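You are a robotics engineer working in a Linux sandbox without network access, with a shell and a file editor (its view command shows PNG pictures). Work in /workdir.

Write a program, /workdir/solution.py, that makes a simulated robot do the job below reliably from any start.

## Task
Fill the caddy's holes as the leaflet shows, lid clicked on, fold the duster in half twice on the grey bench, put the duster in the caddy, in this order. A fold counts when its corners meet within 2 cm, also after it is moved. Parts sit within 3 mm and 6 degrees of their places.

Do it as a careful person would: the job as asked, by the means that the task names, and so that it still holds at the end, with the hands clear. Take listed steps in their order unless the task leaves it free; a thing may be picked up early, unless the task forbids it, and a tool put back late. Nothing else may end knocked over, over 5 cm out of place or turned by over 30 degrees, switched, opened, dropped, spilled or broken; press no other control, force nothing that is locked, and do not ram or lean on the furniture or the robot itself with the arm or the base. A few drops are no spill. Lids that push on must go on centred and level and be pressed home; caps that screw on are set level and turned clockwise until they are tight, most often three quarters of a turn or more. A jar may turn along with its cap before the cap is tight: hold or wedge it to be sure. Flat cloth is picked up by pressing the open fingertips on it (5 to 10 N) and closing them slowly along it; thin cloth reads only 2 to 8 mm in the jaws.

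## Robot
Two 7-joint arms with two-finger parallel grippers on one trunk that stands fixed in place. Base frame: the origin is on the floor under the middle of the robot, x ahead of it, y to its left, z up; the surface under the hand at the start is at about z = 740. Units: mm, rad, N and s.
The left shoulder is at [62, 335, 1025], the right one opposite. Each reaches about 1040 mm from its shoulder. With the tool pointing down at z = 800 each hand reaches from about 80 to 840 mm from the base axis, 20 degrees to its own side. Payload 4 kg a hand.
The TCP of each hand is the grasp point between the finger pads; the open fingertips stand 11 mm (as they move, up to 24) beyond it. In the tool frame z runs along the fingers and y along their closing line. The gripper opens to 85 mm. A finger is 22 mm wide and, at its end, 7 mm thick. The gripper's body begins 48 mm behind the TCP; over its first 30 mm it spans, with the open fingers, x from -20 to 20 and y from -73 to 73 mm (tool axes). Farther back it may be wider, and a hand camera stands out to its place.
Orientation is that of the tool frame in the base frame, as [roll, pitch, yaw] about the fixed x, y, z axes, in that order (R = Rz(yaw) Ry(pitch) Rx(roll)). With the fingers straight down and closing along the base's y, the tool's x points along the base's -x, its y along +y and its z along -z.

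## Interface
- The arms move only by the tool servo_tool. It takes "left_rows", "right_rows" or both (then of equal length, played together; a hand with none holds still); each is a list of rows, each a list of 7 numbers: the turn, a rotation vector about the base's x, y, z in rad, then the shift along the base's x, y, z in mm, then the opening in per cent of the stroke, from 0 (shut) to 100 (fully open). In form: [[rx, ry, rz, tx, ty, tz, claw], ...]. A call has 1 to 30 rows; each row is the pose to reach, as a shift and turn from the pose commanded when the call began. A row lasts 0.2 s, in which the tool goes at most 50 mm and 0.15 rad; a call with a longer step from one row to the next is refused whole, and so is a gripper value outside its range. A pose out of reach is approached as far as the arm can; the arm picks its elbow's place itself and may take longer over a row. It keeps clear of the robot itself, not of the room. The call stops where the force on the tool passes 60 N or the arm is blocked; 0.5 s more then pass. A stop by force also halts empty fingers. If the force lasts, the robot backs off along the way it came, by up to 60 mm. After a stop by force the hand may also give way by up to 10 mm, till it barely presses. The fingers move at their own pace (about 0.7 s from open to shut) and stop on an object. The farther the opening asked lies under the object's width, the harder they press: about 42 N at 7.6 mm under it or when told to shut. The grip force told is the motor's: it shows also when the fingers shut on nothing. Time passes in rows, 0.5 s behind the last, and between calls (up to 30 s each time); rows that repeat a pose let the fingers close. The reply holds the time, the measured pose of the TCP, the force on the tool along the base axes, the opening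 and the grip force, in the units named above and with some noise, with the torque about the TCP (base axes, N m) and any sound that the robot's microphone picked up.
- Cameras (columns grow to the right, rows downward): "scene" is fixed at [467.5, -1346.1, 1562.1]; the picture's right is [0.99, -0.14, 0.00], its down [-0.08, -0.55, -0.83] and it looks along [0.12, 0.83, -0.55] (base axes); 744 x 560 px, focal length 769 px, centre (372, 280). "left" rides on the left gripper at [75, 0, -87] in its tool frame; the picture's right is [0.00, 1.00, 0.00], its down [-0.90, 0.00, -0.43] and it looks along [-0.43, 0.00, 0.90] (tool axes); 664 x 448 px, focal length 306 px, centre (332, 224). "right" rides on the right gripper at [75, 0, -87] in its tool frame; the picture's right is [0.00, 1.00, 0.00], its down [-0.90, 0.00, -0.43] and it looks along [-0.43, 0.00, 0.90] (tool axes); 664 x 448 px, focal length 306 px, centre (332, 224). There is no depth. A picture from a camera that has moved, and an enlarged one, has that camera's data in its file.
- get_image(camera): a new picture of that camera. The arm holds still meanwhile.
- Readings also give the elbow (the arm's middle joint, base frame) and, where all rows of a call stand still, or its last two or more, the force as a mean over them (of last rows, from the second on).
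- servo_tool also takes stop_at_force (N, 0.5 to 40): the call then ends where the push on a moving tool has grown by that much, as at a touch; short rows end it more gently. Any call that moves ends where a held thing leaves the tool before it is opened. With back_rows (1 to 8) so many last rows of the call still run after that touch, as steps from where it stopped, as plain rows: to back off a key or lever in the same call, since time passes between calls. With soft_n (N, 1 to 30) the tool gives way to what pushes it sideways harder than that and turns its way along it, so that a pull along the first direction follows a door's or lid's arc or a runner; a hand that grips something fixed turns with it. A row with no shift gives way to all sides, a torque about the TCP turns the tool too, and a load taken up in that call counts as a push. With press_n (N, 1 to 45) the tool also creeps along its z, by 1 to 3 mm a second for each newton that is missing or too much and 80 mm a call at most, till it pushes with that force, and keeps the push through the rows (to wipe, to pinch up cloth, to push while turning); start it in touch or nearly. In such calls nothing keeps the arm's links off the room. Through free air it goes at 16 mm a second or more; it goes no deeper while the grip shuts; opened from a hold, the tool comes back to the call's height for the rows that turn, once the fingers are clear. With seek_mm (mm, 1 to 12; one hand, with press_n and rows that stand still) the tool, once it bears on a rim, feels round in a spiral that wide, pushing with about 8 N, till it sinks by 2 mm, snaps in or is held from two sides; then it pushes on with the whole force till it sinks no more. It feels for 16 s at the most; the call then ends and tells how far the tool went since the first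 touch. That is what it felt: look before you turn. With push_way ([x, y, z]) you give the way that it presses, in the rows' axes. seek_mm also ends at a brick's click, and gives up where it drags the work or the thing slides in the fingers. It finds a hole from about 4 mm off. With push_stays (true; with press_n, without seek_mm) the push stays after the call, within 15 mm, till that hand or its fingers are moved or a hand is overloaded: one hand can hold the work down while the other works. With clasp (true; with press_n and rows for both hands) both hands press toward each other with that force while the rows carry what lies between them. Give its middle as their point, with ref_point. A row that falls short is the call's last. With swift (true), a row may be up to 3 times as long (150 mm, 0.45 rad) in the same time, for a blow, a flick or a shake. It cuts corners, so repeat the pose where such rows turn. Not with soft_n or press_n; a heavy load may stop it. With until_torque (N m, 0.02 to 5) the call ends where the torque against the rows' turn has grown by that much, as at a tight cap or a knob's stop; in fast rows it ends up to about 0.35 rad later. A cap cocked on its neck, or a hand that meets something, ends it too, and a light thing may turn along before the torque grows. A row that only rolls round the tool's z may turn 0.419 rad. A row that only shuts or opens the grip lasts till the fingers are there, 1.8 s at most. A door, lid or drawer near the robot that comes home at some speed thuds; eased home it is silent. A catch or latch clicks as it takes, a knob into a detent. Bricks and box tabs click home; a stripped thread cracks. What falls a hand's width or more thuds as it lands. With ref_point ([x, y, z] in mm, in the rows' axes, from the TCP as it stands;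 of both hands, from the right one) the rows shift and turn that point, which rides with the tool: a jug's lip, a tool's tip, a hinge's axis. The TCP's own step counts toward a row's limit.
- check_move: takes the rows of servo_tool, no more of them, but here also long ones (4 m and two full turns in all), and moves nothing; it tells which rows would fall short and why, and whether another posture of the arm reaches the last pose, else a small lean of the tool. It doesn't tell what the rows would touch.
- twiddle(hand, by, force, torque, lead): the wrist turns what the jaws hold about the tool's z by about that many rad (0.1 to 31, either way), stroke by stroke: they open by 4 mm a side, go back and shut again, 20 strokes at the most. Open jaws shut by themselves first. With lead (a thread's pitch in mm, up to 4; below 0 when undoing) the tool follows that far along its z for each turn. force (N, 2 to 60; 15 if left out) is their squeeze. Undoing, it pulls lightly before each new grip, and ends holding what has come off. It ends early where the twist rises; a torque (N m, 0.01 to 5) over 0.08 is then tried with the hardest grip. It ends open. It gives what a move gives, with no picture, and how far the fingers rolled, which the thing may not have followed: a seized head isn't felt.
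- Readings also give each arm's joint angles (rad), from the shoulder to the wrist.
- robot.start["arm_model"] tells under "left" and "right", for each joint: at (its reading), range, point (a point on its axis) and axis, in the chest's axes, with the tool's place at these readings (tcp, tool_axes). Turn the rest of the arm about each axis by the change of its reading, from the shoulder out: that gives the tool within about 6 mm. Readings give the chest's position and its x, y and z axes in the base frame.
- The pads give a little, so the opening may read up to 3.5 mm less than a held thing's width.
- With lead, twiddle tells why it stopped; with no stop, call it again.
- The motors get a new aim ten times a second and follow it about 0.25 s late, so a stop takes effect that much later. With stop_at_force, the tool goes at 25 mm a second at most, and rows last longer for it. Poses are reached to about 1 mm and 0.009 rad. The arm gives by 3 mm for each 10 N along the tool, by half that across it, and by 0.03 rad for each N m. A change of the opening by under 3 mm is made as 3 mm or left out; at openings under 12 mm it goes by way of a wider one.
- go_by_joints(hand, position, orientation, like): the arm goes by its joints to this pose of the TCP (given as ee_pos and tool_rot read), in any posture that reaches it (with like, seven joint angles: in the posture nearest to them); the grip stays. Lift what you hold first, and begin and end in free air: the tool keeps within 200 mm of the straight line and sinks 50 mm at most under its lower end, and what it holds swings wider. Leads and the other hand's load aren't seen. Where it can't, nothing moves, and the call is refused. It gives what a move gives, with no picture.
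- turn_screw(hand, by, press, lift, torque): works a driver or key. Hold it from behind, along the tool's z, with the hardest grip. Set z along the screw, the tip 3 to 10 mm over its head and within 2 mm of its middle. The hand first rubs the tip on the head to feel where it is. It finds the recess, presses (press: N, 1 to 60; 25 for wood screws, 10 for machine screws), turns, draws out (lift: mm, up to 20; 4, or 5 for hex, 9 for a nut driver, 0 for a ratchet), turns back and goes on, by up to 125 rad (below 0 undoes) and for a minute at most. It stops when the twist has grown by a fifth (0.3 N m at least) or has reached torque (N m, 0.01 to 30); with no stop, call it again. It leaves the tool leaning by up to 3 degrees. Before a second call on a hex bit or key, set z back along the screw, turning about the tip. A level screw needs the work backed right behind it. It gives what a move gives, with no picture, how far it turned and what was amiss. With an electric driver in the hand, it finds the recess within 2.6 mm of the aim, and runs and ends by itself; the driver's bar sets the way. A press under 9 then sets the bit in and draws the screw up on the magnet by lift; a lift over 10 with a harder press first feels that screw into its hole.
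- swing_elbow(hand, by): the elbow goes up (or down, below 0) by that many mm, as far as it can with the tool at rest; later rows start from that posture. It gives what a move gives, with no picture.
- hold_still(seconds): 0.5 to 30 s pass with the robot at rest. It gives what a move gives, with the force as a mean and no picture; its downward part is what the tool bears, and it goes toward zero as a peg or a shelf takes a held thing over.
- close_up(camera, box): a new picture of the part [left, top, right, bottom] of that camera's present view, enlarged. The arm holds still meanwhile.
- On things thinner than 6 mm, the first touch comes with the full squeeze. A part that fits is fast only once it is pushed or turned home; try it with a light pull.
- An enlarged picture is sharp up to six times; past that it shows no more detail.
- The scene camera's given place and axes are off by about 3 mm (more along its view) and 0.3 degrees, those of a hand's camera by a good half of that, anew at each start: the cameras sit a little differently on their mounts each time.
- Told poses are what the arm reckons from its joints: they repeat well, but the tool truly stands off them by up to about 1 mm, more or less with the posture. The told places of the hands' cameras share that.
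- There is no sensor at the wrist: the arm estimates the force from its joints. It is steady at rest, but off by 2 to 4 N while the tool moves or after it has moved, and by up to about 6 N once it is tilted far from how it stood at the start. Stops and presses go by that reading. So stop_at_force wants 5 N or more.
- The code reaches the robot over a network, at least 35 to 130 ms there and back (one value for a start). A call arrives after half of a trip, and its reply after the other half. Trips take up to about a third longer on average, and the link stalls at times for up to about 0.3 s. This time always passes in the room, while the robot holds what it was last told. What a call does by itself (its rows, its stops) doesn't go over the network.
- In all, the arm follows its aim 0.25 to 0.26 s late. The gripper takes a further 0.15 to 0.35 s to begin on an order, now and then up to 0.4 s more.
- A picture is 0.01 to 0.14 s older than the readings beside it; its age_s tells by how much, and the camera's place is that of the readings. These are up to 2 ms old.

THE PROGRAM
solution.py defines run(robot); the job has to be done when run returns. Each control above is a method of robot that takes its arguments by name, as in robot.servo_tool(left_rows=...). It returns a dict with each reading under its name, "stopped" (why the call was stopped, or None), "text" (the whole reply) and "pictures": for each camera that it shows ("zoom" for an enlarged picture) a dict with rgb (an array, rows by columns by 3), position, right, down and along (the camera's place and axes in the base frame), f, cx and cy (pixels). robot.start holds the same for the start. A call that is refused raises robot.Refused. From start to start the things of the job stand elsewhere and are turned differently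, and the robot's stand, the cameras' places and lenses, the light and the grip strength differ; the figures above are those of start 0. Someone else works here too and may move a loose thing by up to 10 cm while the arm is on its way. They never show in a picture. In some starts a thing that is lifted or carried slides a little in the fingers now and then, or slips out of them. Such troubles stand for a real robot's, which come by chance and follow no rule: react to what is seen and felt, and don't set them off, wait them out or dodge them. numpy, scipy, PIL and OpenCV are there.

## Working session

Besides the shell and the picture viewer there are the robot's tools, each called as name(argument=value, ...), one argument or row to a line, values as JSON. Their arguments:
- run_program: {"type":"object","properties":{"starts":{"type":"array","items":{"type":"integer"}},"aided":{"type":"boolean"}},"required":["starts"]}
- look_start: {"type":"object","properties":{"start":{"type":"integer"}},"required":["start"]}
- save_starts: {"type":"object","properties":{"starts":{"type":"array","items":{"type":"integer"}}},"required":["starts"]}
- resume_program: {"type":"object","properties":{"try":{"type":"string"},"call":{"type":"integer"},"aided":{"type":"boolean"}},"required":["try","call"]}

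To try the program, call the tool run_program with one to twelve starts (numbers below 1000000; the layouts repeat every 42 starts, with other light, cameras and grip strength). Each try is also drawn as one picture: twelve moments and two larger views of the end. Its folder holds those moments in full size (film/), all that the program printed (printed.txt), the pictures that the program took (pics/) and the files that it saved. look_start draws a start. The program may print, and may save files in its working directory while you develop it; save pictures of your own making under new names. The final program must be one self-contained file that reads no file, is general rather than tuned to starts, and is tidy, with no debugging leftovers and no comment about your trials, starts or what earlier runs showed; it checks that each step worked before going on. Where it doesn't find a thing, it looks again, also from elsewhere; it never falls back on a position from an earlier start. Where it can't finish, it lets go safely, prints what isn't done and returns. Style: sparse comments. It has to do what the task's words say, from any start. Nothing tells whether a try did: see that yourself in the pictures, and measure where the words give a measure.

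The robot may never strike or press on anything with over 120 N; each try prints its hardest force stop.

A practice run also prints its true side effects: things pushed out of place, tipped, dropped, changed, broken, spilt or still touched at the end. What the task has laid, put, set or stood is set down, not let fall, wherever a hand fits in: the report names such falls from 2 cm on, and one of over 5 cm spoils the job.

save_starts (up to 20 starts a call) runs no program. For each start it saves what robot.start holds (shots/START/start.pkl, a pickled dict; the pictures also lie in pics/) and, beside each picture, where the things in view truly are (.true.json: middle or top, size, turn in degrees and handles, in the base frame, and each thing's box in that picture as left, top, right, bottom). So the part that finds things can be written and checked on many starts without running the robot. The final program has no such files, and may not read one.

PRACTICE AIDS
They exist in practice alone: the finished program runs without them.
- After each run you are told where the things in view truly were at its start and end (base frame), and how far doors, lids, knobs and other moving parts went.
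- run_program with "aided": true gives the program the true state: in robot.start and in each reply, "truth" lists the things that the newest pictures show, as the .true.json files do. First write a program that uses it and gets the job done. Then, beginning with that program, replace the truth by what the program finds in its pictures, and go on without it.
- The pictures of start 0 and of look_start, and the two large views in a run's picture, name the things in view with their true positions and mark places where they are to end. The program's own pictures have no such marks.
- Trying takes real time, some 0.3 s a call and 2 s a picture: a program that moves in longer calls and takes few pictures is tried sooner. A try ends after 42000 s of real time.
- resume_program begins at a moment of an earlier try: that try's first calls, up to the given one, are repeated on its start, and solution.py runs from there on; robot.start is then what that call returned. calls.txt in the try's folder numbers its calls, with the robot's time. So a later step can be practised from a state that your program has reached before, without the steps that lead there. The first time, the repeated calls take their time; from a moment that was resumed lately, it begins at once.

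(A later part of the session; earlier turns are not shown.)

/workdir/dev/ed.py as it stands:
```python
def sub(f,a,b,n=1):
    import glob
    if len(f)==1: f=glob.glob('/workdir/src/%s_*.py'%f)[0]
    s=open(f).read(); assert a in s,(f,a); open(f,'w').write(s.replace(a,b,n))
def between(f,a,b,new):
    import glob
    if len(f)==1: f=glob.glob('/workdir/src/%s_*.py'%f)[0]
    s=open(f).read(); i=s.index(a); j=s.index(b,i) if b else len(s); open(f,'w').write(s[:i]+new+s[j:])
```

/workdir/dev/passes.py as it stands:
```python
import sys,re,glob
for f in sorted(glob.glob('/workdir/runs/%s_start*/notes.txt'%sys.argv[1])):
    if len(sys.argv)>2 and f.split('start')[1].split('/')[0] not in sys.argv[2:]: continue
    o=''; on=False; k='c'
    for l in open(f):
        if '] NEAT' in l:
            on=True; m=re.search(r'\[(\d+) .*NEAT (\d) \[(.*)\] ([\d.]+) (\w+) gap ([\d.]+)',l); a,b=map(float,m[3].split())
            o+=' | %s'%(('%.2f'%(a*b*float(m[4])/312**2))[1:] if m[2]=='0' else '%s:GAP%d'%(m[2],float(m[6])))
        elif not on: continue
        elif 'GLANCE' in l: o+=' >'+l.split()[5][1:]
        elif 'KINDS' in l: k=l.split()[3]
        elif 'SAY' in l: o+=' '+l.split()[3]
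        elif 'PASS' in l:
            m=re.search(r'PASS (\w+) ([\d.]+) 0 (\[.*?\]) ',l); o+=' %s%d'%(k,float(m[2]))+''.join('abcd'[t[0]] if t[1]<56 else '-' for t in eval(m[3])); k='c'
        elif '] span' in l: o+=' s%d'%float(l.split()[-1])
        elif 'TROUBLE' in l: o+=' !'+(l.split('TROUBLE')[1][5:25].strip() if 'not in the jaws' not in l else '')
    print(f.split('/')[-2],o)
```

```bash
cd /workdir && cat src/d_parts.py
```

```text
PITCHES = (0.0, 0.2, -0.2, 0.4, -0.35, 0.6)
CAN_TOP = CADDY_FLOOR + 42
LID_SEAT = CADDY_FLOOR + 34.5
HOVER = 56.0
PAD_MIDDLE = 12 * UP


def grip_point(name, pose, axes):
    """Where the TCP is when it holds a part that rests in this pose."""
    width, height, depth = GRIPS[name]
    above_ground = width / 2 if is_lying(pose[1]) else height
    depth = min(depth, (above_ground - 1.5 - 9 * abs(axes[2, 0])) / -axes[2, 2])
    return pose[0] + height * pose[1][:, 2] - (fingertip(width) - depth) * axes[:, 2]


def headroom(name, axes):
    """How far a hand rises from its grip to be clear of a part."""
    return (GRIPS[name][0] / 2 if is_lying(axes) else SIZES[name][1] - GRIPS[name][1]) + 42


def heading_of(axes):
    return bearing(across(axes[:, 1]))


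def slipped(hold, axes, slid, tilt):
    """A hold after the part has slid down and tipped between the pads."""
    spin = turn(np.multiply.outer(tilt, [0, 1, 0]))
    origin = hold[0] - np.multiply.outer(slid, axes[2]) - PAD_MIDDLE
    return PAD_MIDDLE + (spin @ origin[..., None])[..., 0], spin @ hold[1]


def cheapest(options):
    best = min(options, key=lambda option: option[0], default=None)
    if best is None:
        raise Failed("the arms have no way to do it")
    return best


class Filler:
    """Puts the parts into the caddy. A hold is a part's pose in the tool frame."""

    def __init__(self, place):
        self.place, self.rig = place, place.rig
        self.hand = self.part = self.hold = self.source = self.lost_at = None
        self.fell = self.upside_down = False
        self.empty, self.fitted, self.tilt = [], set(), 0.0

    def seat(self, name):
        if name == "lid":
            return at(self.place.parts["can"][0], LID_SEAT), turn(self.place.caddy[2] * UP)
        return at(out_of(self.place.caddy, HOLES[name]), CADDY_FLOOR), turn(self.place.caddy[2] * UP)

    def stance(self, hand, name, pose, pitch, turns=None, seated=False):
        """The cost and the tool axes of the best way to hold a part in this pose, headed by one of turns from its yaw."""
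        place = self.place
        outward, yaw = bearing(pose[0] - SHOULDER[hand]), row_of(name, *pose)[2]
        balls = hand_balls(GRIPS[name][0] + (10 if seated else 22))
        parked = placed(hand_balls(STROKE), *PARK[OTHER[hand]])
        options = [(math.inf, None)]
        for swing in turns or np.arange(0, 6.28, math.pi / (2 if name == "bar" else 12)):
            axes = tool_axes(yaw + swing, pitch)
            pos = grip_point(name, pose, axes)
            effort = max(strain(hand, pos, axes), strain(hand, at(pos, 890), axes))
            if effort >= 1:
                continue
            swept = np.concatenate([placed(balls, pos + z * UP, axes) for z in (0, 25, 60)])
            room = place.clearance(swept, (name, "can") if pose[0][2] > BLOCK_TOP + 12 else (name,), parked)
            if room > 1.5:
                cost = 1.5 * effort ** 2 + 0.15 * abs(wrap(yaw + swing - outward)) + max(0, 12 - room) / 5
                options.append((cost + max(0, 10 - place.heap_distance(swept)) / 6 + 0.3 * seated * abs(math.sin(swing)), axes))
        return cheapest(options)

    def carry_plan(self, hand, name, source, goal, seated=False, turns=None, pitches=PITCHES, tip_by=0.0):
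        """The cheapest (cost, hand, axes to pick with, axes to put down with) between two poses."""
        best = (math.inf, hand, None, None)
        for pitch in pitches:
            if 3 * abs(pitch) < best[0]:
                cost, pick = self.stance(hand, name, source, pitch, turns)
                if cost < math.inf:
                    more, put = self.stance(hand, name, goal, pitch + tip_by, None if tip_by else turns, seated)
                    best = cheapest([best, (cost + more + 3 * abs(pitch), hand, pick, put)])
        return best

    def free_spots(self, name):
        """Free places on the bench that both hands get at, the best first."""
        place = self.place
        spots = lattice(np.arange(320, 700, 20), np.arange(-260, 460, 20), [BENCH_Z])
        room = place.room_on_bench(spots) + 25
        for other, (origin, _) in place.parts.items():
            if other != name:
                room = np.minimum(room, np.linalg.norm(spots[:, :2] - origin[:2], axis=1) - SIZES[other][0])
        if len(place.heap):
            room = np.minimum(room, np.linalg.norm(spots[:, None, :2] - place.heap, axis=2).min(1))
        far = np.max([np.linalg.norm(spots[:, :2] - SHOULDER[hand][:2], axis=1) for hand in HANDS], 0)
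        cost = np.maximum(far - 600, 0) / 60 + np.maximum(130 - room, 0) / 30 + np.abs(spots[:, 1]) / 400
        return spots[room > 65][np.argsort(cost[room > 65])]

    def ways_onward(self, name):
        """Plans that take a standing part to its seat, or to where the other hand gets it."""
        source, seat = self.place.parts[name], self.seat(name)
        plans = [(*self.carry_plan(hand, name, source, seat, True), None) for hand in HANDS]
        if cheapest(plans)[0] > 4:
            for spot, hand in itertools.product(self.free_spots(name)[:12:6], HANDS):
                last = nearer_hand(seat[0])
                goal = spot, turn(bearing(spot - SHOULDER[last]) * UP)
                cost, *first = self.carry_plan(hand, name, source, goal)
                if cost < math.inf and norm(spot - source[0]) > 40:
                    plans.append((cost + 2 + self.carry_plan(last, name, goal, seat, True)[0], *first, goal))
        return plans

    def ways_up(self, name):
        """Plans that stand a lying part up, or lay it where that can be done."""
        source, plans = self.place.parts[name], []
        for spot, hand in itertools.product(self.free_spots(name)[:24:8], HANDS):
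            outward = bearing(spot - SHOULDER[hand])
            upright = spot, turn(outward * UP)
            laid = pose_of(resting(name, self.place.ground, True), at(spot, outward + math.pi))
            for swing, pitches, tip_by in ((math.pi, (0.9, 1.05), -math.pi / 2), (0.0, (-0.55, -0.7), math.pi / 2)):
                plans.append((*self.carry_plan(hand, name, source, upright, False, [swing], pitches, tip_by), upright))
                cost, *rest = self.carry_plan(hand, name, source, laid, False, [swing])
                plans.append((cost + 8, *rest, laid))
        return plans

    def sight(self, hand, name, seated=False):
        """Looks closely at a resting part and takes its exact place."""
        place = self.place
        origin, axes = place.parts[name]
        lying, known = is_lying(axes), row_of(name, origin, axes)
        view = self.rig.peer(hand, origin + SIZES[name][1] * 0.6 * axes[:, 2], 55).without([], place.heap)
        poses = resting(name, place.ground, True) if lying else standing(origin[2])
        spin = 0.04 if lying else 0.07 * (name == "bar")
        rows = lattice(np.arange(-15, 16, 2.5), np.arange(-15, 16, 2.5), np.arange(-12, 13, 3) * spin if spin else [0])
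        row, score = search(SHAPES[name].above(BLOCK_TOP - origin[2] if seated else -1), [view], poses, known + rows, (1, 1, spin), 1.5, 0.4, 2)
        if name == "can" and self.fell and not lying and not seated:
            other, match = search(UPTURNED_BASE, [view], poses, known + rows, (1, 1, 0), 1.5, 0.4, 2)
            self.upside_down = match > 0.3 and (score < 0.27 or UPTURNED_LABEL.tone_score([view], *poses(other[None]))[0] > 0.6)
            note("upturned?", score, match, UPTURNED_LABEL.tone_score([view], *poses(other[None])), self.upside_down)
            row, score = (other, match) if self.upside_down else (row, score)
        note("sight", name, row, score, row - known)
        found = score > (0.2 if seated else 0.27)
        if found:
            place.parts[name] = pose_of(poses, row)
        return found

    def settle(self, hand, pos, axes):
        """Takes out what is left between the hand and a pose."""
        rig = self.rig
        if norm(rig.pos(hand) - pos) > 0.35 or Rotation.from_matrix(rig.axes(hand) @ axes.T).magnitude() > 0.006:
            rig.move(hand, pos, axes, speed=40)

    def come_over(self, hand, name, pose, axes):
        above = grip_point(name, pose, axes) + headroom(name, pose[1]) * UP
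        self.place.travel(hand, above, axes, claw=min(GRIPS[name][0] + 22, STROKE))

    def grasp(self, hand, name, pose, axes):
        rig, pos = self.rig, grip_point(name, pose, axes)
        rig.move(hand, at(pos, rig.pos(hand)[2] - 15), axes)
        rig.move(hand, pos, axes, speed=60, stop_at_force=12)
        if rig.pos(hand)[2] > pos[2] + 4:
            raise Failed(f"the fingers met something at the {name}")
        self.settle(hand, pos, axes)
        rig.jaws({hand: GRIPS[name][0] - 10}, 4)
        note("grip", name, rig.width(hand), rig.state[hand + "_finger_force"], rig.pos(hand) - pos)
        self.check_grip(name)

    def pick(self, hand, name, axes):
        place, rig, planned = self.place, self.rig, self.place.parts[name]
        self.come_over(hand, name, planned, axes)
        if not self.sight(hand, name):
            raise Failed(f"the {name} is not where it was")
        pose = place.parts[name]
        axes = pose[1] @ planned[1].T @ axes
        self.grasp(hand, name, pose, axes)
        del place.parts[name]
        self.source, self.tilt = (pose, axes), 0.0
        self.hold = rig.axes(hand).T @ (pose[0] - rig.pos(hand)) * [1, 0, 1], axes.T @ pose[1]
        rig.shift(hand, 26 * UP, speed=80)

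    def holds(self, name):
        return abs(self.rig.width(self.hand) - GRIPS[name][0] + 1) < 3.5 and self.rig.claw[self.hand] < GRIPS[name][0] - 5

    def check_grip(self, name):
        if not self.holds(name):
            raise Failed(f"the {name} is not in the jaws")

    def held_pose(self, hand):
        return self.rig.pos(hand) + self.rig.axes(hand) @ self.hold[0], self.rig.axes(hand) @ self.hold[1]

    def carry(self, hand, name, origin, axes):
        """Brings the held part to a place and makes up for how it has moved in the fingers; gives the hand's axes."""
        rig, height = self.rig, SIZES[name][1]
        self.check_grip(name)
        axes = axes @ hinge(1, -self.tilt)
        load = np.concatenate([part_balls(name, self.hold[0] - sunk * axes[2], self.hold[1]) for sunk in (0, height / 4)])
        self.place.travel(hand, origin - axes @ self.hold[0], axes, load=load)
        self.check_grip(name)
        slid, tilt = self.sight_hold(hand, name)
        if slid or tilt:
            self.hold, self.tilt, axes = slipped(self.hold, axes, slid, tilt), self.tilt + tilt, axes @ hinge(1, -tilt)
            rig.reach({hand: [(origin - axes @ self.hold[0], axes)]}, speed=60)
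        return axes

    def sight_hold(self, hand, name):
        """How far the held part has slid down and tipped in the fingers."""
        pos, axes, height = self.rig.pos(hand), self.rig.axes(hand), SIZES[name][1]
        origin, own = self.held_pose(hand)
        view = self.rig.peer(hand, origin + 0.6 * height * own[:, 2], 50)
        view.open = np.ones_like(view.open)
        tilts = [0] if name in ("can", "lid") else np.arange(-11, 12) * 0.04
        slid, tilt, x, y = lattice(np.arange(-4, 0.55 * height, 1), tilts, (-1, 0, 1), (-0.6, 0, 0.6)).T
        origins, turned = slipped(self.hold, axes, slid, tilt)
        poses = pos + (origins + np.c_[x, y, 0 * x]) @ axes.T, axes @ turned
        scores = SHAPES[name].edge_score([view], *poses, 0.5) * (1 + SHAPES[name].tone_score([view], *poses))
        moved = (slid > 2) | (np.abs(tilt) > 0.05)
        best = np.argmax(scores * (1 - 0.08 * moved - 0.004 * np.abs(slid) - 0.5 * np.abs(tilt) - 0.02 * np.abs(x)))
        note("slide", name, slid[best], tilt[best], scores[best] / 2, true_hold(self.rig, hand, name, origin, own))
        return moved[best] * max(slid[best], 0), tilt[best] * (abs(tilt[best]) > 0.05)

    def sight_caddy(self, hand, name, held):
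        """Takes the caddy's exact place from a close view of its holes."""
        place = self.place
        view = self.rig.peer(hand, at(self.seat(name)[0], BLOCK_TOP), 95).without([held] + place.hulls())
        shape = block_shape(PARTS[PARTS.index(name):])
        hole = at(HOLES[name], 0)
        poses = standing(lambda rows: BENCH_Z + rows[:, 3], pivot=hole)
        start = np.array([*out_of(place.caddy, hole)[:2], place.caddy[2], 0])
        rows = start + lattice(np.arange(-12, 13, 3), np.arange(-12, 13, 3), (-0.04, 0, 0.04), [0])
        matches = [search(shape, [view], poses, some, (1, 1, 0.01, 1), 2, 0.5, 2) for some in (start[None], rows)]
        row, score = max(matches, key=lambda match: match[1])
        note("block", name, (row - start) * [1, 1, 57.3, 1], score, shape.edge_score([view], *poses(row[None]), 0.5))
        if score < 0.2 or shape.edge_score([view], *poses(row[None]), 0.5)[0] < 0.48 or abs(row[3]) > 5:
            raise Failed("the caddy is not where it was")
        place.set_caddy(at(pose_of(poses, row)[0], row[2]))

    def sight_can(self, hand, held):
        origin, axes = self.seat("can")
        view = self.rig.peer(hand, at(origin, CAN_TOP), 55).without([held])
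        rim = Shape([(25, 0), (25, 1)]).ring(25, 0, 60, 1).spot("cream", [(8, 0, -4), (0, 12, -4), (0, -12, -4)])
        rows = at(origin, 0) + lattice(np.arange(-12, 13, 2), np.arange(-12, 13, 2), [0])
        row, score = search(rim, [view], standing(CAN_TOP), rows, (1, 1, 0), 1.2, 0.4, 1)
        note("rim", row[:2] - origin[:2], score)
        if score < 0.3:
            raise Failed("the open can is not where it was")
        self.place.parts["can"] = at(row, origin[2]), axes

    def hover_offset(self, name, axes):
        """From its target to where a held part leaves the camera a free view of it."""
        radius, height = SIZES[name]
        ahead, eye = at(way(heading_of(axes)), 0), axes @ (CAMERA_AT - self.hold[0])
        hidden = max(radius + (radius - eye @ ahead) * (HOVER + z) / (eye[2] - z) for z in (0, height))
        return HOVER * UP - (hidden + radius + 8) * ahead

    def insert(self, hand, name, axes):
        place, rig = self.place, self.rig
        planned = place.caddy[2]
        mouth = CAN_TOP if name == "lid" else BLOCK_TOP
        axes = self.carry(hand, name, at(self.seat(name)[0], mouth) + self.hover_offset(name, axes), axes)
        held = part_hull(name, *self.held_pose(hand), 3)
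        if name == "lid":
            self.sight_can(hand, held)
        else:
            self.sight_caddy(hand, name, held)
        axes, seat = turn((place.caddy[2] - planned) * UP) @ axes, self.seat(name)
        home = seat[0] - axes @ self.hold[0]
        entry = home + (mouth - seat[0][2]) * UP
        rig.move(hand, at(home, rig.pos(hand)[2]), axes, speed=90)
        rig.move(hand, entry + 4 * UP, axes, speed=60, stop_at_force=12)
        self.check_grip(name)
        if rig.pos(hand)[2] > entry[2] + 8:
            raise Failed(f"the {name} met something on its way down")
        self.settle(hand, entry + 4 * UP, axes)
        rig.sounds = ""
        rig.move(hand, entry - 6 * UP, axes, speed=15)
        on_rim = rig.pos(hand)[2] > entry[2] - 2.7
        note("entry", name, rig.pos(hand) - entry, rig.force(hand))
        self.check_grip(name)
        if on_rim:
            rig.shift(hand, 3 * UP)
            self.feel_round(hand)
        elif name != "lid":
            rig.shift(hand, (home[2] - rig.pos(hand)[2]) * UP, speed=20)
        note("home", name, rig.pos(hand) - home, rig.force(hand))
        if rig.pos(hand)[2] > home[2] + (5.5 if name == "lid" else 8):
            self.upside_down = self.fell and name == "lid"
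            raise Failed(f"the {name} did not go into its hole")
        self.let_go(hand, name, seat)
        if name == "lid":
            self.press_lid(hand, axes)
        if not self.is_seated(hand, name) and self.missing([name]):
            self.square_up(name)

    def square_up(self, name):
        """Squeezes a part that leans in its hole upright, across the block and then along it."""
        seat = self.seat(name)
        self.hand = hand = nearer_hand(seat[0])
        stances = [cheapest([self.stance(hand, name, seat, pitch, (swing, swing + math.pi), True) for pitch in PITCHES])
                   for swing in (0, math.pi / 2)]
        if name == "lid" or cheapest(stances)[1] is None:
            raise Failed(f"the {name} does not sit in its place")
        for _, axes in stances:
            if axes is not None and name not in self.place.parts:
                self.place.parts[name] = seat
                self.come_over(hand, name, seat, axes)
                self.open_wide(hand, name, grip_point(name, seat, axes))
                self.grasp(hand, name, seat, axes)
                self.let_go(hand, name, seat)
                self.is_seated(hand, name)
        self.place.parts.setdefault(name, seat)

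    def is_seated(self, hand, name):
        parts, seat = self.place.parts, self.seat(name)
        parts[name] = seat
        note("seated?", name, tz(self.rig, name))
        if not self.sight(hand, name, True) or norm(parts[name][0] - seat[0]) > (9 if name == "lid" else 4.5):
            del parts[name]
        return name in parts

    def missing(self, names):
        """Those of these parts that no slanting look at the block shows in their places."""
        place = self.place
        for tilt in (0.4, 0.3, -0.3):
            if names:
                middle, slant = out_of(place.caddy, HOLES["stick"]), across(way(place.caddy[2]))
                hand = nearer_hand(middle)
                place.overlook(middle, 280, slant=tilt * slant * math.copysign(1, slant @ (middle - SHOULDER[hand][:2])))
                names = [name for name in names if not self.is_seated(hand, name)]
            if names:
                place.seek_caddy()
        return names

    def feel_round(self, hand):
        self.rig.jaws({hand: self.rig.claw[hand]}, 2, press_n=8, seek_mm=4, push_way=[0, 0, -1])

    def press_lid(self, hand, axes):
        """Presses the middle of the lid with the fingertips, harder and harder till it clicks."""
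        rig = self.rig
        clear = rig.pos(hand)
        corner = [-7 * np.sign(round(axes[2, 0], 1)), 0, fingertip(12)]
        touch = self.place.parts["lid"][0] + 12.5 * UP - axes @ corner
        rig.jaws({hand: 12}, 2)
        rig.move(hand, touch + 8 * UP, axes, speed=70)
        rig.move(hand, touch + 2 * UP, axes, speed=12)
        for force in (8, 15, 22, 30, 38, 45):
            if force == 15 and rig.pos(hand)[2] > touch[2] + 3.5:
                self.feel_round(hand)
            if force <= 15 or "snap" not in rig.sounds:
                rig.jaws({hand: 12}, 2, press_n=force, push_way=[0, 0, -1])
                note("press", force, rig.pos(hand) - touch, rig.force(hand), rig.sounds)
        rig.shift(hand, 15 * UP, speed=40)
        rig.move(hand, clear, axes, claw=70)
        if "snap" not in rig.sounds:
            self.upside_down = self.fell
            raise Failed("the lid did not click on")

    def open_wide(self, hand, name, pos):
        """Opens the jaws for a part as far as there is room with the hand at this place."""
        widths = GRIPS[name][0] + np.array([10, 18, 26])
        rooms = np.array([self.place.clearance(placed(hand_balls(width), pos, self.rig.axes(hand)), [name]) for width in widths])
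        self.rig.jaws({hand: widths[rooms > min(rooms[0], 5) - 0.3].max()}, 3)

    def let_go(self, hand, name, pose):
        self.open_wide(hand, name, self.rig.pos(hand))
        self.place.parts[name] = pose
        self.rig.shift(hand, headroom(name, pose[1]) * UP, speed=60)

    def set_down(self, hand, name, pose, axes):
        axes = self.carry(hand, name, pose[0] + 30 * UP, axes)
        self.rig.move(hand, pose[0] - axes @ self.hold[0] - 2 * UP, axes, speed=25, stop_at_force=10)
        self.let_go(hand, name, (pose[0], axes @ self.hold[1]))

    def turn_over(self, giver, name, spot):
        """Passes the held part to the other hand, which takes it by its other end and stands it on the spot."""
        place, rig, taker = self.place, self.rig, OTHER[giver]
        width, height, depth = GRIPS[name]
        pitch = math.asin(self.source[1][2, 0]) + math.pi / 2
        self.carry(giver, name, at((min(spot[0], 520), 0), 930), tool_axes(-SIDE[giver] * math.pi / 2, pitch))
        axes = leaning(0.0, [0, SIDE[giver] * math.pi / 2])
        foot = fingertip(width) - depth + height
        pos = self.held_pose(giver)[0] - (foot - SIZES[name][1]) * axes[:, 2]
        place.travel(taker, pos - 90 * axes[:, 2], axes, claw=width + 20)
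        rig.move(taker, pos, axes, speed=60)
        rig.jaws({taker: width - 10}, 4)
        if abs(rig.width(taker) - width) > 4:
            rig.jaws({taker: STROKE})
            rig.shift(taker, -90 * axes[:, 2])
            raise Failed(f"the {name} could not be passed from hand to hand")
        rig.jaws({giver: width + 20}, 3)
        rig.shift(giver, -90 * rig.axes(giver)[:, 2])
        self.hand, self.hold, self.tilt = taker, (foot * UP, tool_axes(0.0).T), 0.0
        self.source, self.upside_down = ((spot, np.eye(3)), tool_axes(0.0)), False
        place.park(giver)
        self.set_down(taker, name, *self.source)

    def ways_aside(self, name):
        """Plans that stand a part on a free spot."""
        goals = [(spot, np.eye(3)) for spot in self.free_spots(None)[:12:6]]
        return [(*self.carry_plan(hand, name, self.place.parts[name], goal), goal) for goal in goals for hand in HANDS]

    def advance(self, name):
        """Carries a part one stage on its way, or a neighbour out of the way; tells whether the part is in its place."""
        parts = self.place.parts
        plans = [(*plan, name) for plan in (self.ways_up if is_lying(parts[name][1]) else self.ways_onward)(name)]
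        for other in PARTS[PARTS.index(name) + 1:]:
            blocked = all(plan[0] == math.inf for plan in plans)
            if blocked and other in parts and not is_lying(parts[other][1]) and norm(parts[other][0] - parts[name][0]) < 110:
                plans += [(*plan, other) for plan in self.ways_aside(other)]
        cost, hand, pick, put, goal, name = cheapest(plans + [(math.inf, None, None, None, None, name)])
        note("plan", name, np.array([p[0] for p in plans]), hand, goal is None)
        if cost == math.inf:
            raise Failed(f"no hand can take the {name} to its place")
        self.hand, self.part = hand, name
        self.place.park(OTHER[hand])
        self.pick(hand, name, pick)
        if self.upside_down:
            self.turn_over(hand, name, self.free_spots(name)[0])
        elif goal is not None:
            self.set_down(hand, name, goal, put)
        else:
            self.insert(hand, name, put)
            return True
        return False

    def put_back(self, hand, name):
        """Sets the held part down as it was taken, or else in the same way on a free spot."""
        (origin, own), axes = self.source
        goals = [self.source]
        for spot, swing in itertools.product(self.free_spots(None)[:24:8], (0, 1.2, -1.2)):
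            spin = turn((bearing(spot - SHOULDER[hand]) + swing - heading_of(axes)) * UP)
            goals.append(((spot + (origin[2] - self.place.ground(origin)) * UP, spin @ own), spin @ axes))
        for goal in goals:
            with contextlib.suppress(Failed):
                self.set_down(hand, name, *goal)
                self.lost_at = None
                return

    def recover(self, name):
        """Frees the hand after a trouble, and forgets where the part is unless it is in sight."""
        place, rig, hand = self.place, self.rig, self.hand
        if name not in place.parts:
            self.lost_at = rig.pos(hand)
        rig.shift(hand, max(0.0, 850 - rig.pos(hand)[2]) * UP, speed=60)
        if self.holds(name) and name not in place.parts:
            self.put_back(hand, name)
        self.fell |= name not in place.parts
        if name in place.parts and not self.sight(hand, name):
            self.forget(name)
        place.seek_caddy()

    def forget(self, name):
        spot = row_of(name, *self.place.parts.pop(name))[:2]
        self.empty.append(spot)
        self.lost_at = spot if self.lost_at is None else self.lost_at

    def fit(self, name):
        self.lost_at, self.empty, self.fell, self.upside_down = None, [], False, False
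        for _ in range(20):
            self.hand = None
            if name not in self.place.parts:
                self.place.seek_part(name, self.lost_at, self.empty)
            try:
                if self.advance(name):
                    self.fitted.add(name)
                    return
            except Failed as trouble:
                print(f"{trouble}; trying again")
                note("TROUBLE", trouble)
                if self.hand is None:
                    self.forget(name)
                else:
                    with contextlib.suppress(Failed):
                        self.recover(self.part)
        raise Failed(f"the {name} could not be put in its place")

    def fill(self):
        """Fits the parts in the leaflet's order, and again those that are then not seen in their places."""
        for _ in range(3):
            for name in PARTS:
                if name not in self.fitted:
                    self.fit(name)
            for name in self.missing(PARTS[1:]):
                try:
                    self.square_up(name)
                except Failed:
                    self.fitted.remove(name)
            if len(self.fitted) == len(PARTS):
                return
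        raise Failed("the parts do not stay in their places")
```

```bash
cd /workdir && ls runs/096_start25 runs/095_start26 | head -40; ls tmp | head -100; cat tmp/e1.py | sed -n 1,200p
```

```text
runs/095_start26:
calls.txt
cp_f0_1.pkl
cp_f0_10.pkl
cp_f0_11.pkl
cp_f0_12.pkl
cp_f0_2.pkl
cp_f0_3.pkl
cp_f0_4.pkl
cp_f0_5.pkl
cp_f0_6.pkl
cp_f0_7.pkl
cp_f0_8.pkl
cp_f0_9.pkl
cp_filled.pkl
film
film.png
notes.txt
pics
printed.txt
solution.py
trace.txt
views.pkl

runs/096_start25:
calls.txt
film
film.png
notes.txt
pics
printed.txt
solution.py
trace.txt
views.pkl
a.png
b.png
b.txt
b1.py
b2.py
built.py
c.png
cz.py
dr.py
dr2.py
e.py
e1.py
e2.py
e3.py
exp
f_foldunder.py
f_old.py
fit.py
g_brink_v1.py
g_foldunder.py
g_midline.py
g_under.py
h1.py
h2.py
h_duster_v1.py
head.py
head2.py
head3.py
holds.pkl
ins.py
k1.py
k2.py
kin.py
l.py
lay.py
layouts.pkl
lk.py
m.png
m1.py
m2.png
m2.py
m3.py
m4.py
nz.py
p.py
q.py
r.py
s.py
s1.py
s2.pkl
s2.py
save_ins.py
slides.pkl
solution_086.py
src_076
src_079
src_082
src_084
src_086
src_094
stub_carry.py
stub_fill.py
stub_full.py
stub_redo.py
stub_scoop.py
stub_stress.py
t.py
t1.py
t2.py
t3.py
t4.py
t5.py
t6.py
t7.py
t8.py
tips.py
tips18.pkl
v.py
v1.py
v2.py
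v3.py
w1.py
w2.py
x1.py
x2.py
y1.py
y2.py
y3.py
y4.py
y5.py
y6.py
z.py
zz.py
import sys; sys.path.insert(0,'/workdir/dev')
from ed import *
sub('f','- 30 * way(tip.outward + side)','- 26 * way(tip.outward + side)')
sub('f','''    def fault(self, routes, width):''','''    def spot(self, hand):
        return at(self.tip(hand), split_axes(self.rig.axes(hand))[0])

    def shut(self):
        return [hand for hand in HANDS if self.rig.claw[hand] == 0]

    def fault(self, routes, width):''')
sub('f','''            if len(chosen) == 1 or gap(chosen[0][3], chosen[1][3]) > 18:
''','''            arms = [option[3] for option in chosen] + [self.place.arm_balls(hand) for hand in self.shut() if hand not in spots]
            if len(arms) == 1 or gap(*arms) > 18:
''')
sub('f','''        rig = self.rig
        shut = [hand for hand in HANDS if rig.claw[hand] == 0]
''','''        rig, shut = self.rig, self.shut()
''')
sub('f','''at(self.tip(hand)[:2] + share * (middle - held[:2]), split_axes(rig.axes(hand))[0])''','''self.spot(hand) + at(share * (middle - held[:2]), 0)''')
sub('f','''        """Brings both empty hands to their poses."""
        rig = self.rig
''','''        """Brings empty hands to their poses; another one parks unless it holds the cloth."""
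        rig, keeping = self.rig, [hand for hand in self.shut() if hand not in poses]
        for hand in keeping:
            return self.place.travel(OTHER[hand], *poses[OTHER[hand]], claw)
        poses = {**PARK, **poses}
''')
sub('f','self.go({**PARK, **self.over(plan, 70)}, opening)','self.go(self.over(plan, 70), opening)')
sub('h','hands.go({**PARK, **hands.over(plan, 70)}, hands.opening)','hands.go(hands.over(plan, 70), hands.opening)')
sub('h','''{hand: moved(at(hands.tip(hand), spot[2]), chosen.start, np.zeros(3)) for hand, (spot, _) in plan.items()}''','''{hand: moved(hands.spot(hand), chosen.start, np.zeros(3)) for hand in hands.shut()}''')
sub('h','TRAIL = 307.0\nTOP_COST = 7.0\n','')
sub('h','''self.brink.wide.y, 0.0])
''','''self.brink.wide.y, 0.0])
        self.far_edge = ahead(self.square, HALF - 32)
''')
sub('h','start, ahead(self.square, HALF - 32))','start, self.far_edge)')
sub('h','if span > 70:','if span > 150:')
between('h','    def top_pairs','    def choose','')
between('h','    def trails','    def single_passes','''    def trails(self, edge, span, *steps):
        """Lists of stops for the held edge with the hands so far apart, or else aside and closer."""
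        line = self.hold["left"][:2] - self.hold["right"][:2]
        for width, aside in itertools.product((span, min(span, 260), min(span, 200)), (0, 40, -40)):
            wider = turn(edge[2] * UP) @ at((width - norm(line)) / 2 * unit(line), 0)
            for farthest in (0, -45):
                yield [(height, {hand: spot + SIDE[hand] * wider for hand, spot in spots.items()})
                       for height, spots in self.stops(edge + [0, aside, 0], *[(min(by, farthest), height) for by, height in steps])]

    def spread(self, start, goal, widest=380):
        """Hangs the held duster, takes up the slack between the hands and trails it over the bench's front edge."""
        hands, span, front = self.hands, self.hands.span(), self.brink.x - 35 - goal[0]
        with contextlib.suppress(Slipped):
            self.hoist(start, ahead(goal, front + 110), 335, 0.6)
            span = hands.stretch(widest)
            note("span", span)
            cnote(self, "hanging")
            hands.sweep(self.trails(goal, span, (front, 330), (front, 140), (front + 170, 70)), 110)
        with contextlib.suppress(Slipped):
            hands.sweep(self.trails(goal, span, (-22, 45), (0, 32)), 100)
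        self.middle, self.tried, self.released = self.square[:2], [], []

    def set_down(self, direction, hands):
        ends = [self.hands.tip(hand)[:2] for hand in hands] + list(self.released[:1])
        self.released = np.linspace(ends[0], ends[-1], 11)
        self.hands.release(hands, direction, 10)

    def regrips(self, outline, hand):
        """Passes in which a hand takes a corner that has trailed freely, while the other hand keeps its hold."""
        kept = self.hands.spot(OTHER[hand])
        for tip in outline.tips():
            line = tip.point - kept[:2]
            spot = corner_spot(tip, bearing(line) + math.copysign(math.pi / 2, wrap(tip.outward - bearing(line))))
            start = at((spot + kept) / 2, wrap(bearing(SIDE[hand] * (spot - kept)) - math.pi / 2))
            if norm(line) > 170 and line[0] < -60 and abs(start[2]) < 1.9:
                cost = tip.doubt + max(260 - norm(line), 2 * (norm(line) - 295), 0) / 50 + max(0, abs(wrap(tip.outward - math.pi)) - 0.8)
                yield Pass(cost, {hand: spot}, start, self.far_edge)

    def lay_out(self, outline, known=()):
        """Spreads the duster from the most promising pinches, and goes on hand over hand until it lies open."""
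        hands, tips = self.hands, outline.tips()
        chosen = self.choose(self.corner_pairs(outline, known))
        if chosen.spots is None:
            chosen = self.choose([*self.corner_pairs(outline, tips), *self.hem_pairs(outline, tips)])
            dev_passes(self, outline, chosen)
        if chosen.cost > 18:
            return self.fetch(tips)
        free = max(HANDS, key=lambda hand: min(tip.doubt + norm(tip.point - chosen.spots[hand][0][:2]) / 20 for tip in tips))
        for more in (True, True, True, False):
            self.take(chosen, 6)
            roll = self.rig.roll(OTHER[free]) - chosen.start[2]
            self.hold[OTHER[free]][2] -= roll - np.clip(roll, -2.3, 2.3)
            self.spread(at((chosen.start[:2] + self.middle) / 2, chosen.start[2]), chosen.goal)
            free = OTHER[free] if self.rig.width(OTHER[free]) < 0.5 else free
            self.set_down(FORWARD, [free])
            hands.go({free: self.lookout(free, self.middle)}, STROKE)
            outline = Outline([self.place.picture(free)], self.middle)
            dev_glance(self, outline, free)
            chosen = self.choose(self.regrips(outline, free))
            if not more or outline.area > 0.6 * CLOTH ** 2 or chosen.cost > 6:
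                break
            free, self.middle = OTHER[free], outline.middle
        self.set_down(FORWARD, [OTHER[free]])

''')
sub('h','''        self.hands.opening = OPENING
        chosen = self.choose(self.single_passes(tips))''','''        chosen = self.choose(self.single_passes(tips))''')
sub('h','''        best = Pass(math.inf, None, None, None)
''','''        best, self.hands.opening = Pass(math.inf, None, None, None), OPENING
''')
sub('h','''        self.set_down(chosen.goal)
''','''        self.middle, self.tried, self.released = self.square[:2], [], []
        self.set_down(way(chosen.goal[2]), self.hold)
''')
sub('h','''            return self.spread(ahead(held, -170 * flip), ahead(self.square, HALF + 10), CLOTH - DEPTH, hands.span())
''','''            self.spread(ahead(held, -170 * flip), ahead(self.square, HALF + 10), hands.span())
            return self.set_down(FORWARD, HANDS)
''')
sub('/workdir/dev/aids.py',",'T':d.top_pairs(o)}","}")
open('/workdir/dev/aids.py','a').write('''def dev_glance(d,o,hand):
    d.rig.peer(hand,at(o.middle,CLOTH_Z),230)
    cnote(d,'LOOK 0 area %.2f GLANCE'%(o.area/CLOTH**2)); print('%.2f'%(o.area/CLOTH**2),end=' ')
''')
sub('/workdir/dev/aids.py','DEV_LIMIT=7000','DEV_LIMIT=2700')
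sub('/workdir/dev/passes.py',"        elif 'KINDS'","        elif 'GLANCE' in l: o+=' >'+l.split()[5][1:]\n        elif 'KINDS'")
```

```bash
cd /workdir && for r in runs/09[56]_*; do echo $r $(ls $r/pics | wc -l); done; df -h /workdir | tail -1; grep -n "spot\|TROUBLE\|plan \|sight\|slide\|grip" runs/096_start25/notes.txt | head -80 | cut -c1-200
```

```text
runs/095_start100 204
runs/095_start101 220
runs/095_start104 202
runs/095_start105 260
runs/095_start25 216
runs/095_start26 226
runs/095_start3 296
runs/095_start31 192
runs/095_start32 212
runs/095_start33 258
runs/095_start34 214
runs/095_start36 194
runs/096_start100 188
runs/096_start101 290
runs/096_start104 166
runs/096_start105 184
runs/096_start25 316
runs/096_start26 154
runs/096_start3 266
runs/096_start31 146
runs/096_start32 158
runs/096_start33 216
runs/096_start34 158
runs/096_start36 236
/dev/vda        252G  5.9G   76G   8% /
3:[10 t13] spot bar False [515.9  12.7  -0.3] 0.57
4:[10 t13] spot can False [ 566.7 -110.6    0. ] 0.44
5:[10 t13] spot lid False [588.8  97.2   0. ] 0.66
6:[10 t13] spot stick False [ 714.3 -192.     0. ] 0.52
7:[10 t13] spot brush False [474.5 -47.6   0. ] 0.48
8:[10 t13] spot bar False [515.9  12.7  -0.3] 0.57
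9:[10 t13] spot lid False [588.8  97.2   0. ] 0.66
10:[10 t13] spot can False [ 566.7 -110.6    0. ] 0.44
11:[10 t13] spot stick False [ 714.3 -192.     0. ] 0.52
12:[10 t13] spot brush False [474.5 -47.6   0. ] 0.48
13:[10 t13] plan can [inf 2.8] right True
14:[13 t26] sight can [ 565.4 -111.     0. ] 0.54 [-1.3  -0.39  0.  ]
15:[17 t33] grip can 52.00 19.00 [0.02 0.04 0.03]
17:[18 t34] TROUBLE the can is not in the jaws
19:[25 t46] spot can False [ 564.9 -110.9    0. ] 0.58
20:[25 t46] spot can True [ 730.6 -198.1    5.4] 0.10
21:[25 t46] plan can [inf 2.8] right True
23:[28 t54] sight can [ 565.1 -110.6    0. ] 0.58 [0.26 0.33 0.  ]
24:[32 t60] grip can 52.00 19.70 [-0.34 -0.32 -0.67]
26:[33 t62] TROUBLE the can is not in the jaws
28:[40 t74] spot can False [ 564.5 -105.8    0. ] 0.61
29:[40 t74] spot can True [525.   21.    0.3] 0.10
30:[40 t74] plan can [inf 2.8] right True
32:[42 t80] sight can [ 564.6 -105.8    0. ] 0.57 [0.07 0.   0.  ]
33:[46 t86] grip can 51.70 17.90 [ 0.22 -0.34 -0.47]
34:[49 t91] slide can 2.00 0.00 0.54 TRUE(tool) [0.1 0.1 0.3] tilt 1 pitch 0.2
39:[58 t102] sight can [ 786.8 -456.6    2.4] 0.62 [ 0.25 -0.28  0.  ]
40:[58 t102] plan lid [inf 1.4] right True
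41:[60 t107] sight lid [588.2  98.7   0. ] 0.64 [-0.51  1.5   0.  ]
42:[64 t119] grip lid 53.30 19.30 [-0.09  0.38 -0.2 ]
43:[67 t124] slide lid 2.00 0.00 0.75 TRUE(tool) [ 0.2  0.6 -0. ] tilt 1 pitch 0.4
51:[82 t144] sight lid [ 786.6 -456.6    2.4] 0.71 [ 0.79 -0.4   0.  ]
52:[82 t144] plan stick [inf 1.2] right True
53:[84 t147] sight stick [ 712.4 -191.5    0. ] 0.57 [-1.88  0.46  0.  ]
54:[88 t154] grip stick 25.90 18.30 [ 0.33 -0.48  0.43]
56:[90 t156] TROUBLE the load left the fingers
58:[97 t164] spot stick False [ 822.4 -294.3    0. ] 0.18
59:[97 t164] spot stick True [ 834.2 -286.     5.1] 0.67
60:[97 t164] plan stick [inf inf inf inf inf inf inf inf inf inf inf inf inf inf inf inf inf inf inf inf inf inf inf inf] left False
61:[97 t164] TROUBLE no hand can take the stick to its place
62:[101 t170] spot stick False [ 821.9 -294.4    0. ] 0.18
63:[101 t170] spot stick True [ 824.4 -264.3    2. ] 0.49
64:[101 t170] plan stick [inf inf inf inf inf inf inf inf inf inf inf inf inf inf inf inf inf inf inf inf inf inf inf inf] left False
65:[101 t170] TROUBLE no hand can take the stick to its place
66:[105 t176] spot stick False [ 821.9 -294.4    0. ] 0.18
67:[105 t176] spot stick True [ 510.9 -443.3    5.4] 0.30
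68:[109 t183] spot stick False [664.6  54.4   0. ] 0.10
69:[109 t183] spot stick True [479.6  13.2   0.3] 0.23
70:[113 t192] spot stick False [519.2  46.    0. ] 0.14
71:[113 t192] spot stick True [446.  -37.7   5.9] 0.19
72:[117 t200] spot stick False [ 789.4 -297.7    0. ] 0.14
73:[117 t200] spot stick True [ 579.8 -378.7    5.7] 0.25
74:[121 t211] spot stick False [ 817.2 -263.     0. ] 0.31
75:[121 t211] spot stick True [ 859.2 -273.7    3.6] 0.31
76:[125 t222] spot stick False [740.    5.2   0. ] 0.13
77:[125 t222] spot stick True [700.1 220.5   5.9] 0.26
78:[129 t230] spot stick False [ 860.5 -306.5    0. ] 0.21
79:[129 t230] spot stick True [ 575.5 -353.2    2.4] 0.27
80:[133 t236] spot stick False [ 773.9 -488.4    0. ] 0.21
81:[133 t236] spot stick True [ 784.4 -486.2    2.1] 0.29
82:[138 t244] spot stick False [456.2 -58.7   0. ] 0.16
83:[138 t244] spot stick True [541.4  34.9   3.4] 0.36
84:[138 t244] plan stick [ inf  9.4  inf  inf  inf 10.2  inf  inf  inf  inf  inf  inf  inf  9.3  inf  inf  inf  inf  inf  inf  inf  9.3  inf  inf] right False
85:[141 t253] sight stick [552.5  12.4  -3.5] 0.11 [ 11.1 -22.5  -0.6]
86:[141 t253] TROUBLE the stick is not where it was
87:[143 t255] sight stick [550.9  13.8  -3.4] 0.11 [  9.6 -21.   -0.5]
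89:[149 t264] spot stick False [ 842.4 -288.8    0. ] 0.31
90:[149 t264] spot stick True [ 835.  -286.     5.2] 0.69
91:[153 t273] spot stick False [698.6 -47.1   0. ] 0.14
92:[153 t273] spot stick True [480.   12.4   0.3] 0.30
93:[157 t283] spot stick False [517.1  24.5   0. ] 0.09
94:[157 t283] spot stick True [444.9 -39.3   5.9] 0.19
95:[161 t291] spot stick False [ 789.8 -332.6    0. ] 0.12
96:[161 t291] spot stick True [ 605.9 -351.1    5.8] 0.25
97:[165 t302] spot stick False [ 817.2 -262.8    0. ] 0.30
98:[165 t302] spot stick True [ 860.1 -275.9    3.6] 0.31
99:[169 t313] spot stick False [740.5   7.4   0. ] 0.11
100:[169 t313] spot stick True [701.1 223.4   6. ] 0.26
101:[173 t322] spot stick False [ 859.6 -306.9    0. ] 0.21
102:[173 t322] spot stick True [ 581.6 -344.7    2.6] 0.32
```

```bash
cd /workdir && cat dev/aids.py tmp/stub_full.py tmp/stub_fill.py tmp/head.py tmp/s.py
```

```text
import time as _time, pickle as _pickle
np.set_printoptions(precision=1,suppress=True,linewidth=200)
def truth(rig,name):
    for t in rig.state.get('truth') or []:
        if t['name']==name: return t
def corners(rig):
    t=truth(rig,'duster')
    return None if t is None else np.array(t['own_corners'])
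def zoom_scene(rig,p,r=250):
    v=View(rig.robot.start['pictures']['scene']) if 'scene' in rig.robot.start['pictures'] else View(_pickle.load(open('/workdir/shots/%d/start.pkl'%(startno()%42),'rb'))['pictures']['scene'])
    rig._sv=v
    c=v.project(p); s=r*v.f/norm(p-v.origin)
    return rig.look('scene',[max(0,c[0]-s*1.33),max(0,c[1]-s),min(744,c[0]+s*1.33),min(560,c[1]+s)])
def show(rig,tag):
    t=truth(rig,'duster')
    print(tag,'t=%.0f'%rig.state['clock'],'real %.0f'%(_time.time()-_T0),'w',rig.width('left'),rig.width('right'),None if t is None else (np.array(t['own_corners']).astype(int).tolist(),t['lies_open'],{k:v for k,v in t.items() if k not in('name','centre','corners','own_corners','lies_open','box')}),rig.state['stopped'] or '')
_T0=_time.time()
_RIG=[None]
def note(*a):
    r=_RIG[0]
    s=' '.join(('%.2f'%x if isinstance(x,float) else np.array2string(x,precision=2 if abs(x).max()<20 else 1) if isinstance(x,np.ndarray) and x.size else str(x)) for x in a).replace('\n','')
    if r is None: print(s); return
    with open('notes.txt','a') as f: f.write('[%d t%.0f] %s\n'%(getattr(r,'_n',0),r.state.get('clock',0),s))
_STD=('clock','left_','right_','chest','left joints','right joints','taken')
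_call0=Rig.call
def _call(self,name,**a):
    _RIG[0]=self; self._n=getattr(self,'_n',0)+1; t0=_time.time()
    try: r=_call0(self,name,**a)
    except Exception as e:
        note('REFUSED',name,str(e.__cause__)[:300]); raise
    extra=' | '.join(l for l in r['text'].split('\n') if not l.startswith(_STD) and 'times; it has' not in l and not (l.startswith('hardest press') and l==getattr(self,'_hp',None)))
    for l in r['text'].split('\n'):
        if l.startswith('hardest press'): self._hp=l
    hs=[h for h in HANDS if h+'_rows' in a or a.get('hand')==h]
    with open('trace.txt','a') as f:
        f.write('%d t%.1f (%.0fs) %s %s '%(self._n,self.state['clock'],_time.time()-_T0,name,{k:(len(v) if k.endswith('_rows') and isinstance(v,list) else v) for k,v in a.items()}))
        for h in hs:
            hd,ln=split_axes(self.axes(h)); f.write('%s %s hd%.0f lean%s w%.1f F%s J%s '%(h[0],self.pos(h),math.degrees(hd),np.round(np.degrees(ln)),self.width(h),self.force(h),np.array(self.state[h+'_joint angles'])))
        t=truth(self,'duster')
        if t and hs: f.write(' C%s'%np.array(t['own_corners']).astype(int).tolist())
        f.write(' '+extra+'\n')
    if extra and 'changed by as much as was asked' not in extra and not (extra.startswith('stops so far') and '|' not in extra): note('  >>',extra[:260])
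    if 'camera' in a:
        c=a['camera']
        with open('views.pkl','ab') as f: _pickle.dump((self._n,c,(self.pos(c),self.axes(c),self.width(c),self.mount[c]) if c in HANDS else None,self.cast.get(c),{k:v for k,v in self.state.items() if k not in('pictures','text','arm_model')}),f)
    return r
Rig.call=_call
def checkpoint(place,tag,extra=None):
    r=place.rig
    _pickle.dump(dict(n=r._n,extra=extra,sig=np.r_[r.pos('left'),r.pos('right'),r.state['clock']],lens={h:__import__('types').SimpleNamespace(size=v.size,f=v.f,centre=v.centre) for h,v in r.lens.items()},claw=r.claw,mount=r.mount,cast=r.cast,place={k:v for k,v in place.__dict__.items() if k!='rig'}),open('cp_%s.pkl'%tag,'wb'))
    note('CHECKPOINT',tag)
TN={'can':'blue polish can','lid':'can lid','stick':'white lime stick','bar':'red rouge bar','brush':'dabbing brush'}
def true_hold(rig,hand,name,origin,axes):
    t=truth(rig,TN[name])
    if not t: return ''
    d=np.array(t['centre'])-origin-SIZES[name][1]/2*axes[:,2]
    return 'TRUE(tool) %s tilt %s pitch %.1f'%(rig.axes(hand).T@d,t['tilt'],rig.axes(hand)[2,0])
def restore(robot):
    import glob
    for f in sorted(glob.glob('/workdir/runs/*/cp_*.pkl'))[::-1]:
        d=_pickle.load(open(f,'rb'))
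        if 'sig' in d and abs(np.array(d['sig'])-np.r_[robot.start['left_ee_pos'],robot.start['right_ee_pos'],robot.start['clock']]).max()<2.5:
            r=Rig(robot); r.claw,r.mount,r.cast,r.lens,r._n=d['claw'],d['mount'],d['cast'],d['lens'],d['n']
            p=Workplace(r); p.__dict__.update(d['place']); p.extra=d.get('extra'); _RIG[0]=r; note('restored',f); return p
def cnote(c,tag):
    t=truth(c.rig,'duster'); k=np.array(t['own_corners'])
    note(tag,k.astype(int).tolist(),'sides',[int(norm(k[i]-k[i-1])) for i in range(4)],'open',t['lies_open'],'top',t['top_z'],'w',c.rig.width('left'),c.rig.width('right'))
def startno():
    import os,re
    return int(re.search(r'start(\d+)',os.getcwd()).group(1))

def tipinfo(rig,t):
    k=corners(rig); d=np.linalg.norm(k[:,:2]-t[:2],axis=1); j=int(d.argmin())
    return (j,int(d[j]))
def expno():
    n=int(open('/workdir/tmp/exp').read()); open('/workdir/tmp/exp','w').write(str(n+1)); return n
def true_gap(rig,folds):
    k=corners(rig); D=np.linalg.norm(k[:,None]-k,axis=2)
    return float(D.max() if folds==2 else min(max(D[0,1],D[2,3]),max(D[0,3],D[1,2])))
class Enough(Exception): pass
def dev_neat(d,outline,frame,size):
    rig=d.rig; d.count=getattr(d,'count',0)+1; tray=d.place.ground(frame)!=BENCH_Z
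    checkpoint(d.place,'f%d_%d'%(d.folds+tray,d.count),{k:v for k,v in d.__dict__.items() if k in('middle','folds','open_way')})
    g=true_gap(rig,d.folds) if d.folds else 0
    note('NEAT',d.folds+tray,size,float(outline.area/size.prod()),True,'gap',g)
    print('%d:%s'%(d.folds+tray,'%d'%g if d.folds else '%.2f'%(outline.area/CLOTH**2)),end=' ')
    if d.folds+tray<3 and (_time.time()-_T0>DEV_LIMIT+600*(d.folds>0 and g<20) ): raise Enough()
def dev_gap(d,corner,z,est):
    note('SEEN',d.folds,corner,z,est,true_gap(d.rig,d.folds)); print('(%.0f)'%est,end=' ')
def dev_filled(place):
    print('filled',end=' | '); checkpoint(place,'filled')
DEV_LIMIT=2700
import builtins as _b
def print(*a,**k):
    if not (a and 'trying again' in str(a[0])): _b.print(*a,**k)
def dev_held(h):
    for hd in HANDS:
        if h.rig.claw[hd]<3: h.rig.peer(hd,h.tip(hd),50)
    cnote(h,'HELD %s %s'%(h.tip('left'),h.tip('right')))
def dev_trouble(d,t):
    note('TROUBLE',t); d.troubles=getattr(d,'troubles',[])+[str(t)]
    if len(d.troubles)>7 and len(set(d.troubles[-8:]))==1: raise Enough()
def tz(rig,name):
    t=truth(rig,TN[name]); return t and (t['centre'][2],t.get('tilt'))
def dev_passes(d,o,chosen=None):
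    T=o.tips(); d.kinds={'C':list(d.corner_pairs(o,T)),'H':d.hem_pairs(o,T)}
    if chosen is not None and chosen.spots:
        k=[k for k,v in d.kinds.items() if any(np.allclose(p.start,chosen.start) for p in v)][0]; print(k,end=' ')
        note('KINDS',k,*['%s %.1f'%(k,min([p.cost for p in v],default=99)) for k,v in d.kinds.items()])
def dev_say(t): print(t,end=' '); note('SAY',t)
def dev_glance(d,o,hand):
    d.rig.peer(hand,at(o.middle,CLOTH_Z),230)
    cnote(d,'LOOK 0 area %.2f GLANCE'%(o.area/CLOTH**2)); print('%.2f'%(o.area/CLOTH**2),end=' ')
import os; os.environ['OPENBLAS_NUM_THREADS']='1'
import sys; sys.path.insert(0,'/workdir/dev')
import load; load.load(globals())
_run=run
def run(robot):
    try:
        if robot.start['clock']<1: return _run(robot)
        place=restore(robot)
        d=Duster(place); d.__dict__.update(place.extra or {})
        d.put_away()
    except Enough: pass
import os; os.environ['OPENBLAS_NUM_THREADS']='1'
import sys; sys.path.insert(0,'/workdir/dev')
import load; load.load(globals())
def run(robot):
    place=Workplace(Rig(robot)); place.extra=None
    place.find_parts(place.survey())
    f=Filler(place); f.fill()
    for h in HANDS: place.park(h)
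    checkpoint(place,'filled'); print(len(f.fitted))
import os; os.environ['OPENBLAS_NUM_THREADS']='1'
import sys; sys.path.insert(0,'/workdir/dev')
import load; load.load(globals())
def run(robot):
    place=restore(robot); d=Duster(place); d.__dict__.update(place.extra); h,rig,b=d.hands,d.rig,d.brink
    rig._sv=View(__import__('pickle').load(open('/workdir/shots/%d/start.pkl'%(startno()%42),'rb'))['pictures']['scene'])
    def P(tag): print(tag,rig.width('left'),rig.width('right'),str(corners(rig).astype(int).tolist()).replace(' ',''))
    def Z(p,r=110): zoom_scene(rig,p,r)
    def rel(hand): k=(corners(rig)-h.tip(hand))@rig.axes(hand); return str(k[np.linalg.norm(k,axis=1)<70].round().astype(int).tolist()).replace(' ','')
    e=expno()
# looks of an aided run with true corners and the pinches made: s.py cols w RUN a-b
import sys,re; sys.path.insert(0,'/workdir/dev')
from env import *
def look_calls(run):
    return [int(re.match(r'\[(\d+)',l)[1]) for l in open(f'/workdir/runs/{run}/notes.txt') if '] LOOK' in l]
def pinches(run,n):
    for l in open(f'/workdir/runs/{run}/trace.txt'):
        k=int(l.split()[0])
        if k>n and 'get_image' in l: return []
        if k>n and 'press_n' in l:
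            return [(np.array(m[1].split(),float),math.radians(float(m[2]))) for m in re.finditer(r'[lr] \[([-\d. ]+)\] hd(-?\d+)',l)]
def tile(run,i,n,r=220,N=480):
    v=runview(run,n); c=v.on_level(v.size/2,742)
    s=np.linspace(r,-r,N); P=at(c,745)+np.dstack([*np.meshgrid(s,s,indexing='ij'),np.zeros((N,N))])
    im=cv2.remap(v.rgb,v.project(P).astype(np.float32),None,cv2.INTER_CUBIC)
    f=lambda q:(int(N/2-(q[1]-c[1])*N/2/r),int(N/2-(q[0]-c[0])*N/2/r))
    t=[t for t in v.state['truth'] if t['name']=='duster'][0]
    for j,k in enumerate(t['own_corners']):
        cv2.circle(im,f(k),3,(0,0,255),-1); cv2.putText(im,'abcd'[j],f(k),0,.8,(0,0,255),2)
    for p,h in pinches(run,n): cv2.line(im,f(p[:2]+31*across(way(h))),f(p[:2]-31*across(way(h))),(255,0,0),2)
    cv2.putText(im,'%s:%d'%(run[9:],i),(4,34),0,1.1,(255,0,255),2); return im[40:-40]  if 0 else im
if __name__=='__main__':
    ims=[]
    for a in sys.argv[3:]:
        if 'start' in a: run=a; L=look_calls(a); continue
        lo,_,hi=a.partition('-'); ims+=[tile(run,i,L[i]) for i in range(int(lo),min(len(L),int(hi or lo)+1))]
    sheet(ims,int(sys.argv[1]),int(sys.argv[2]))
```

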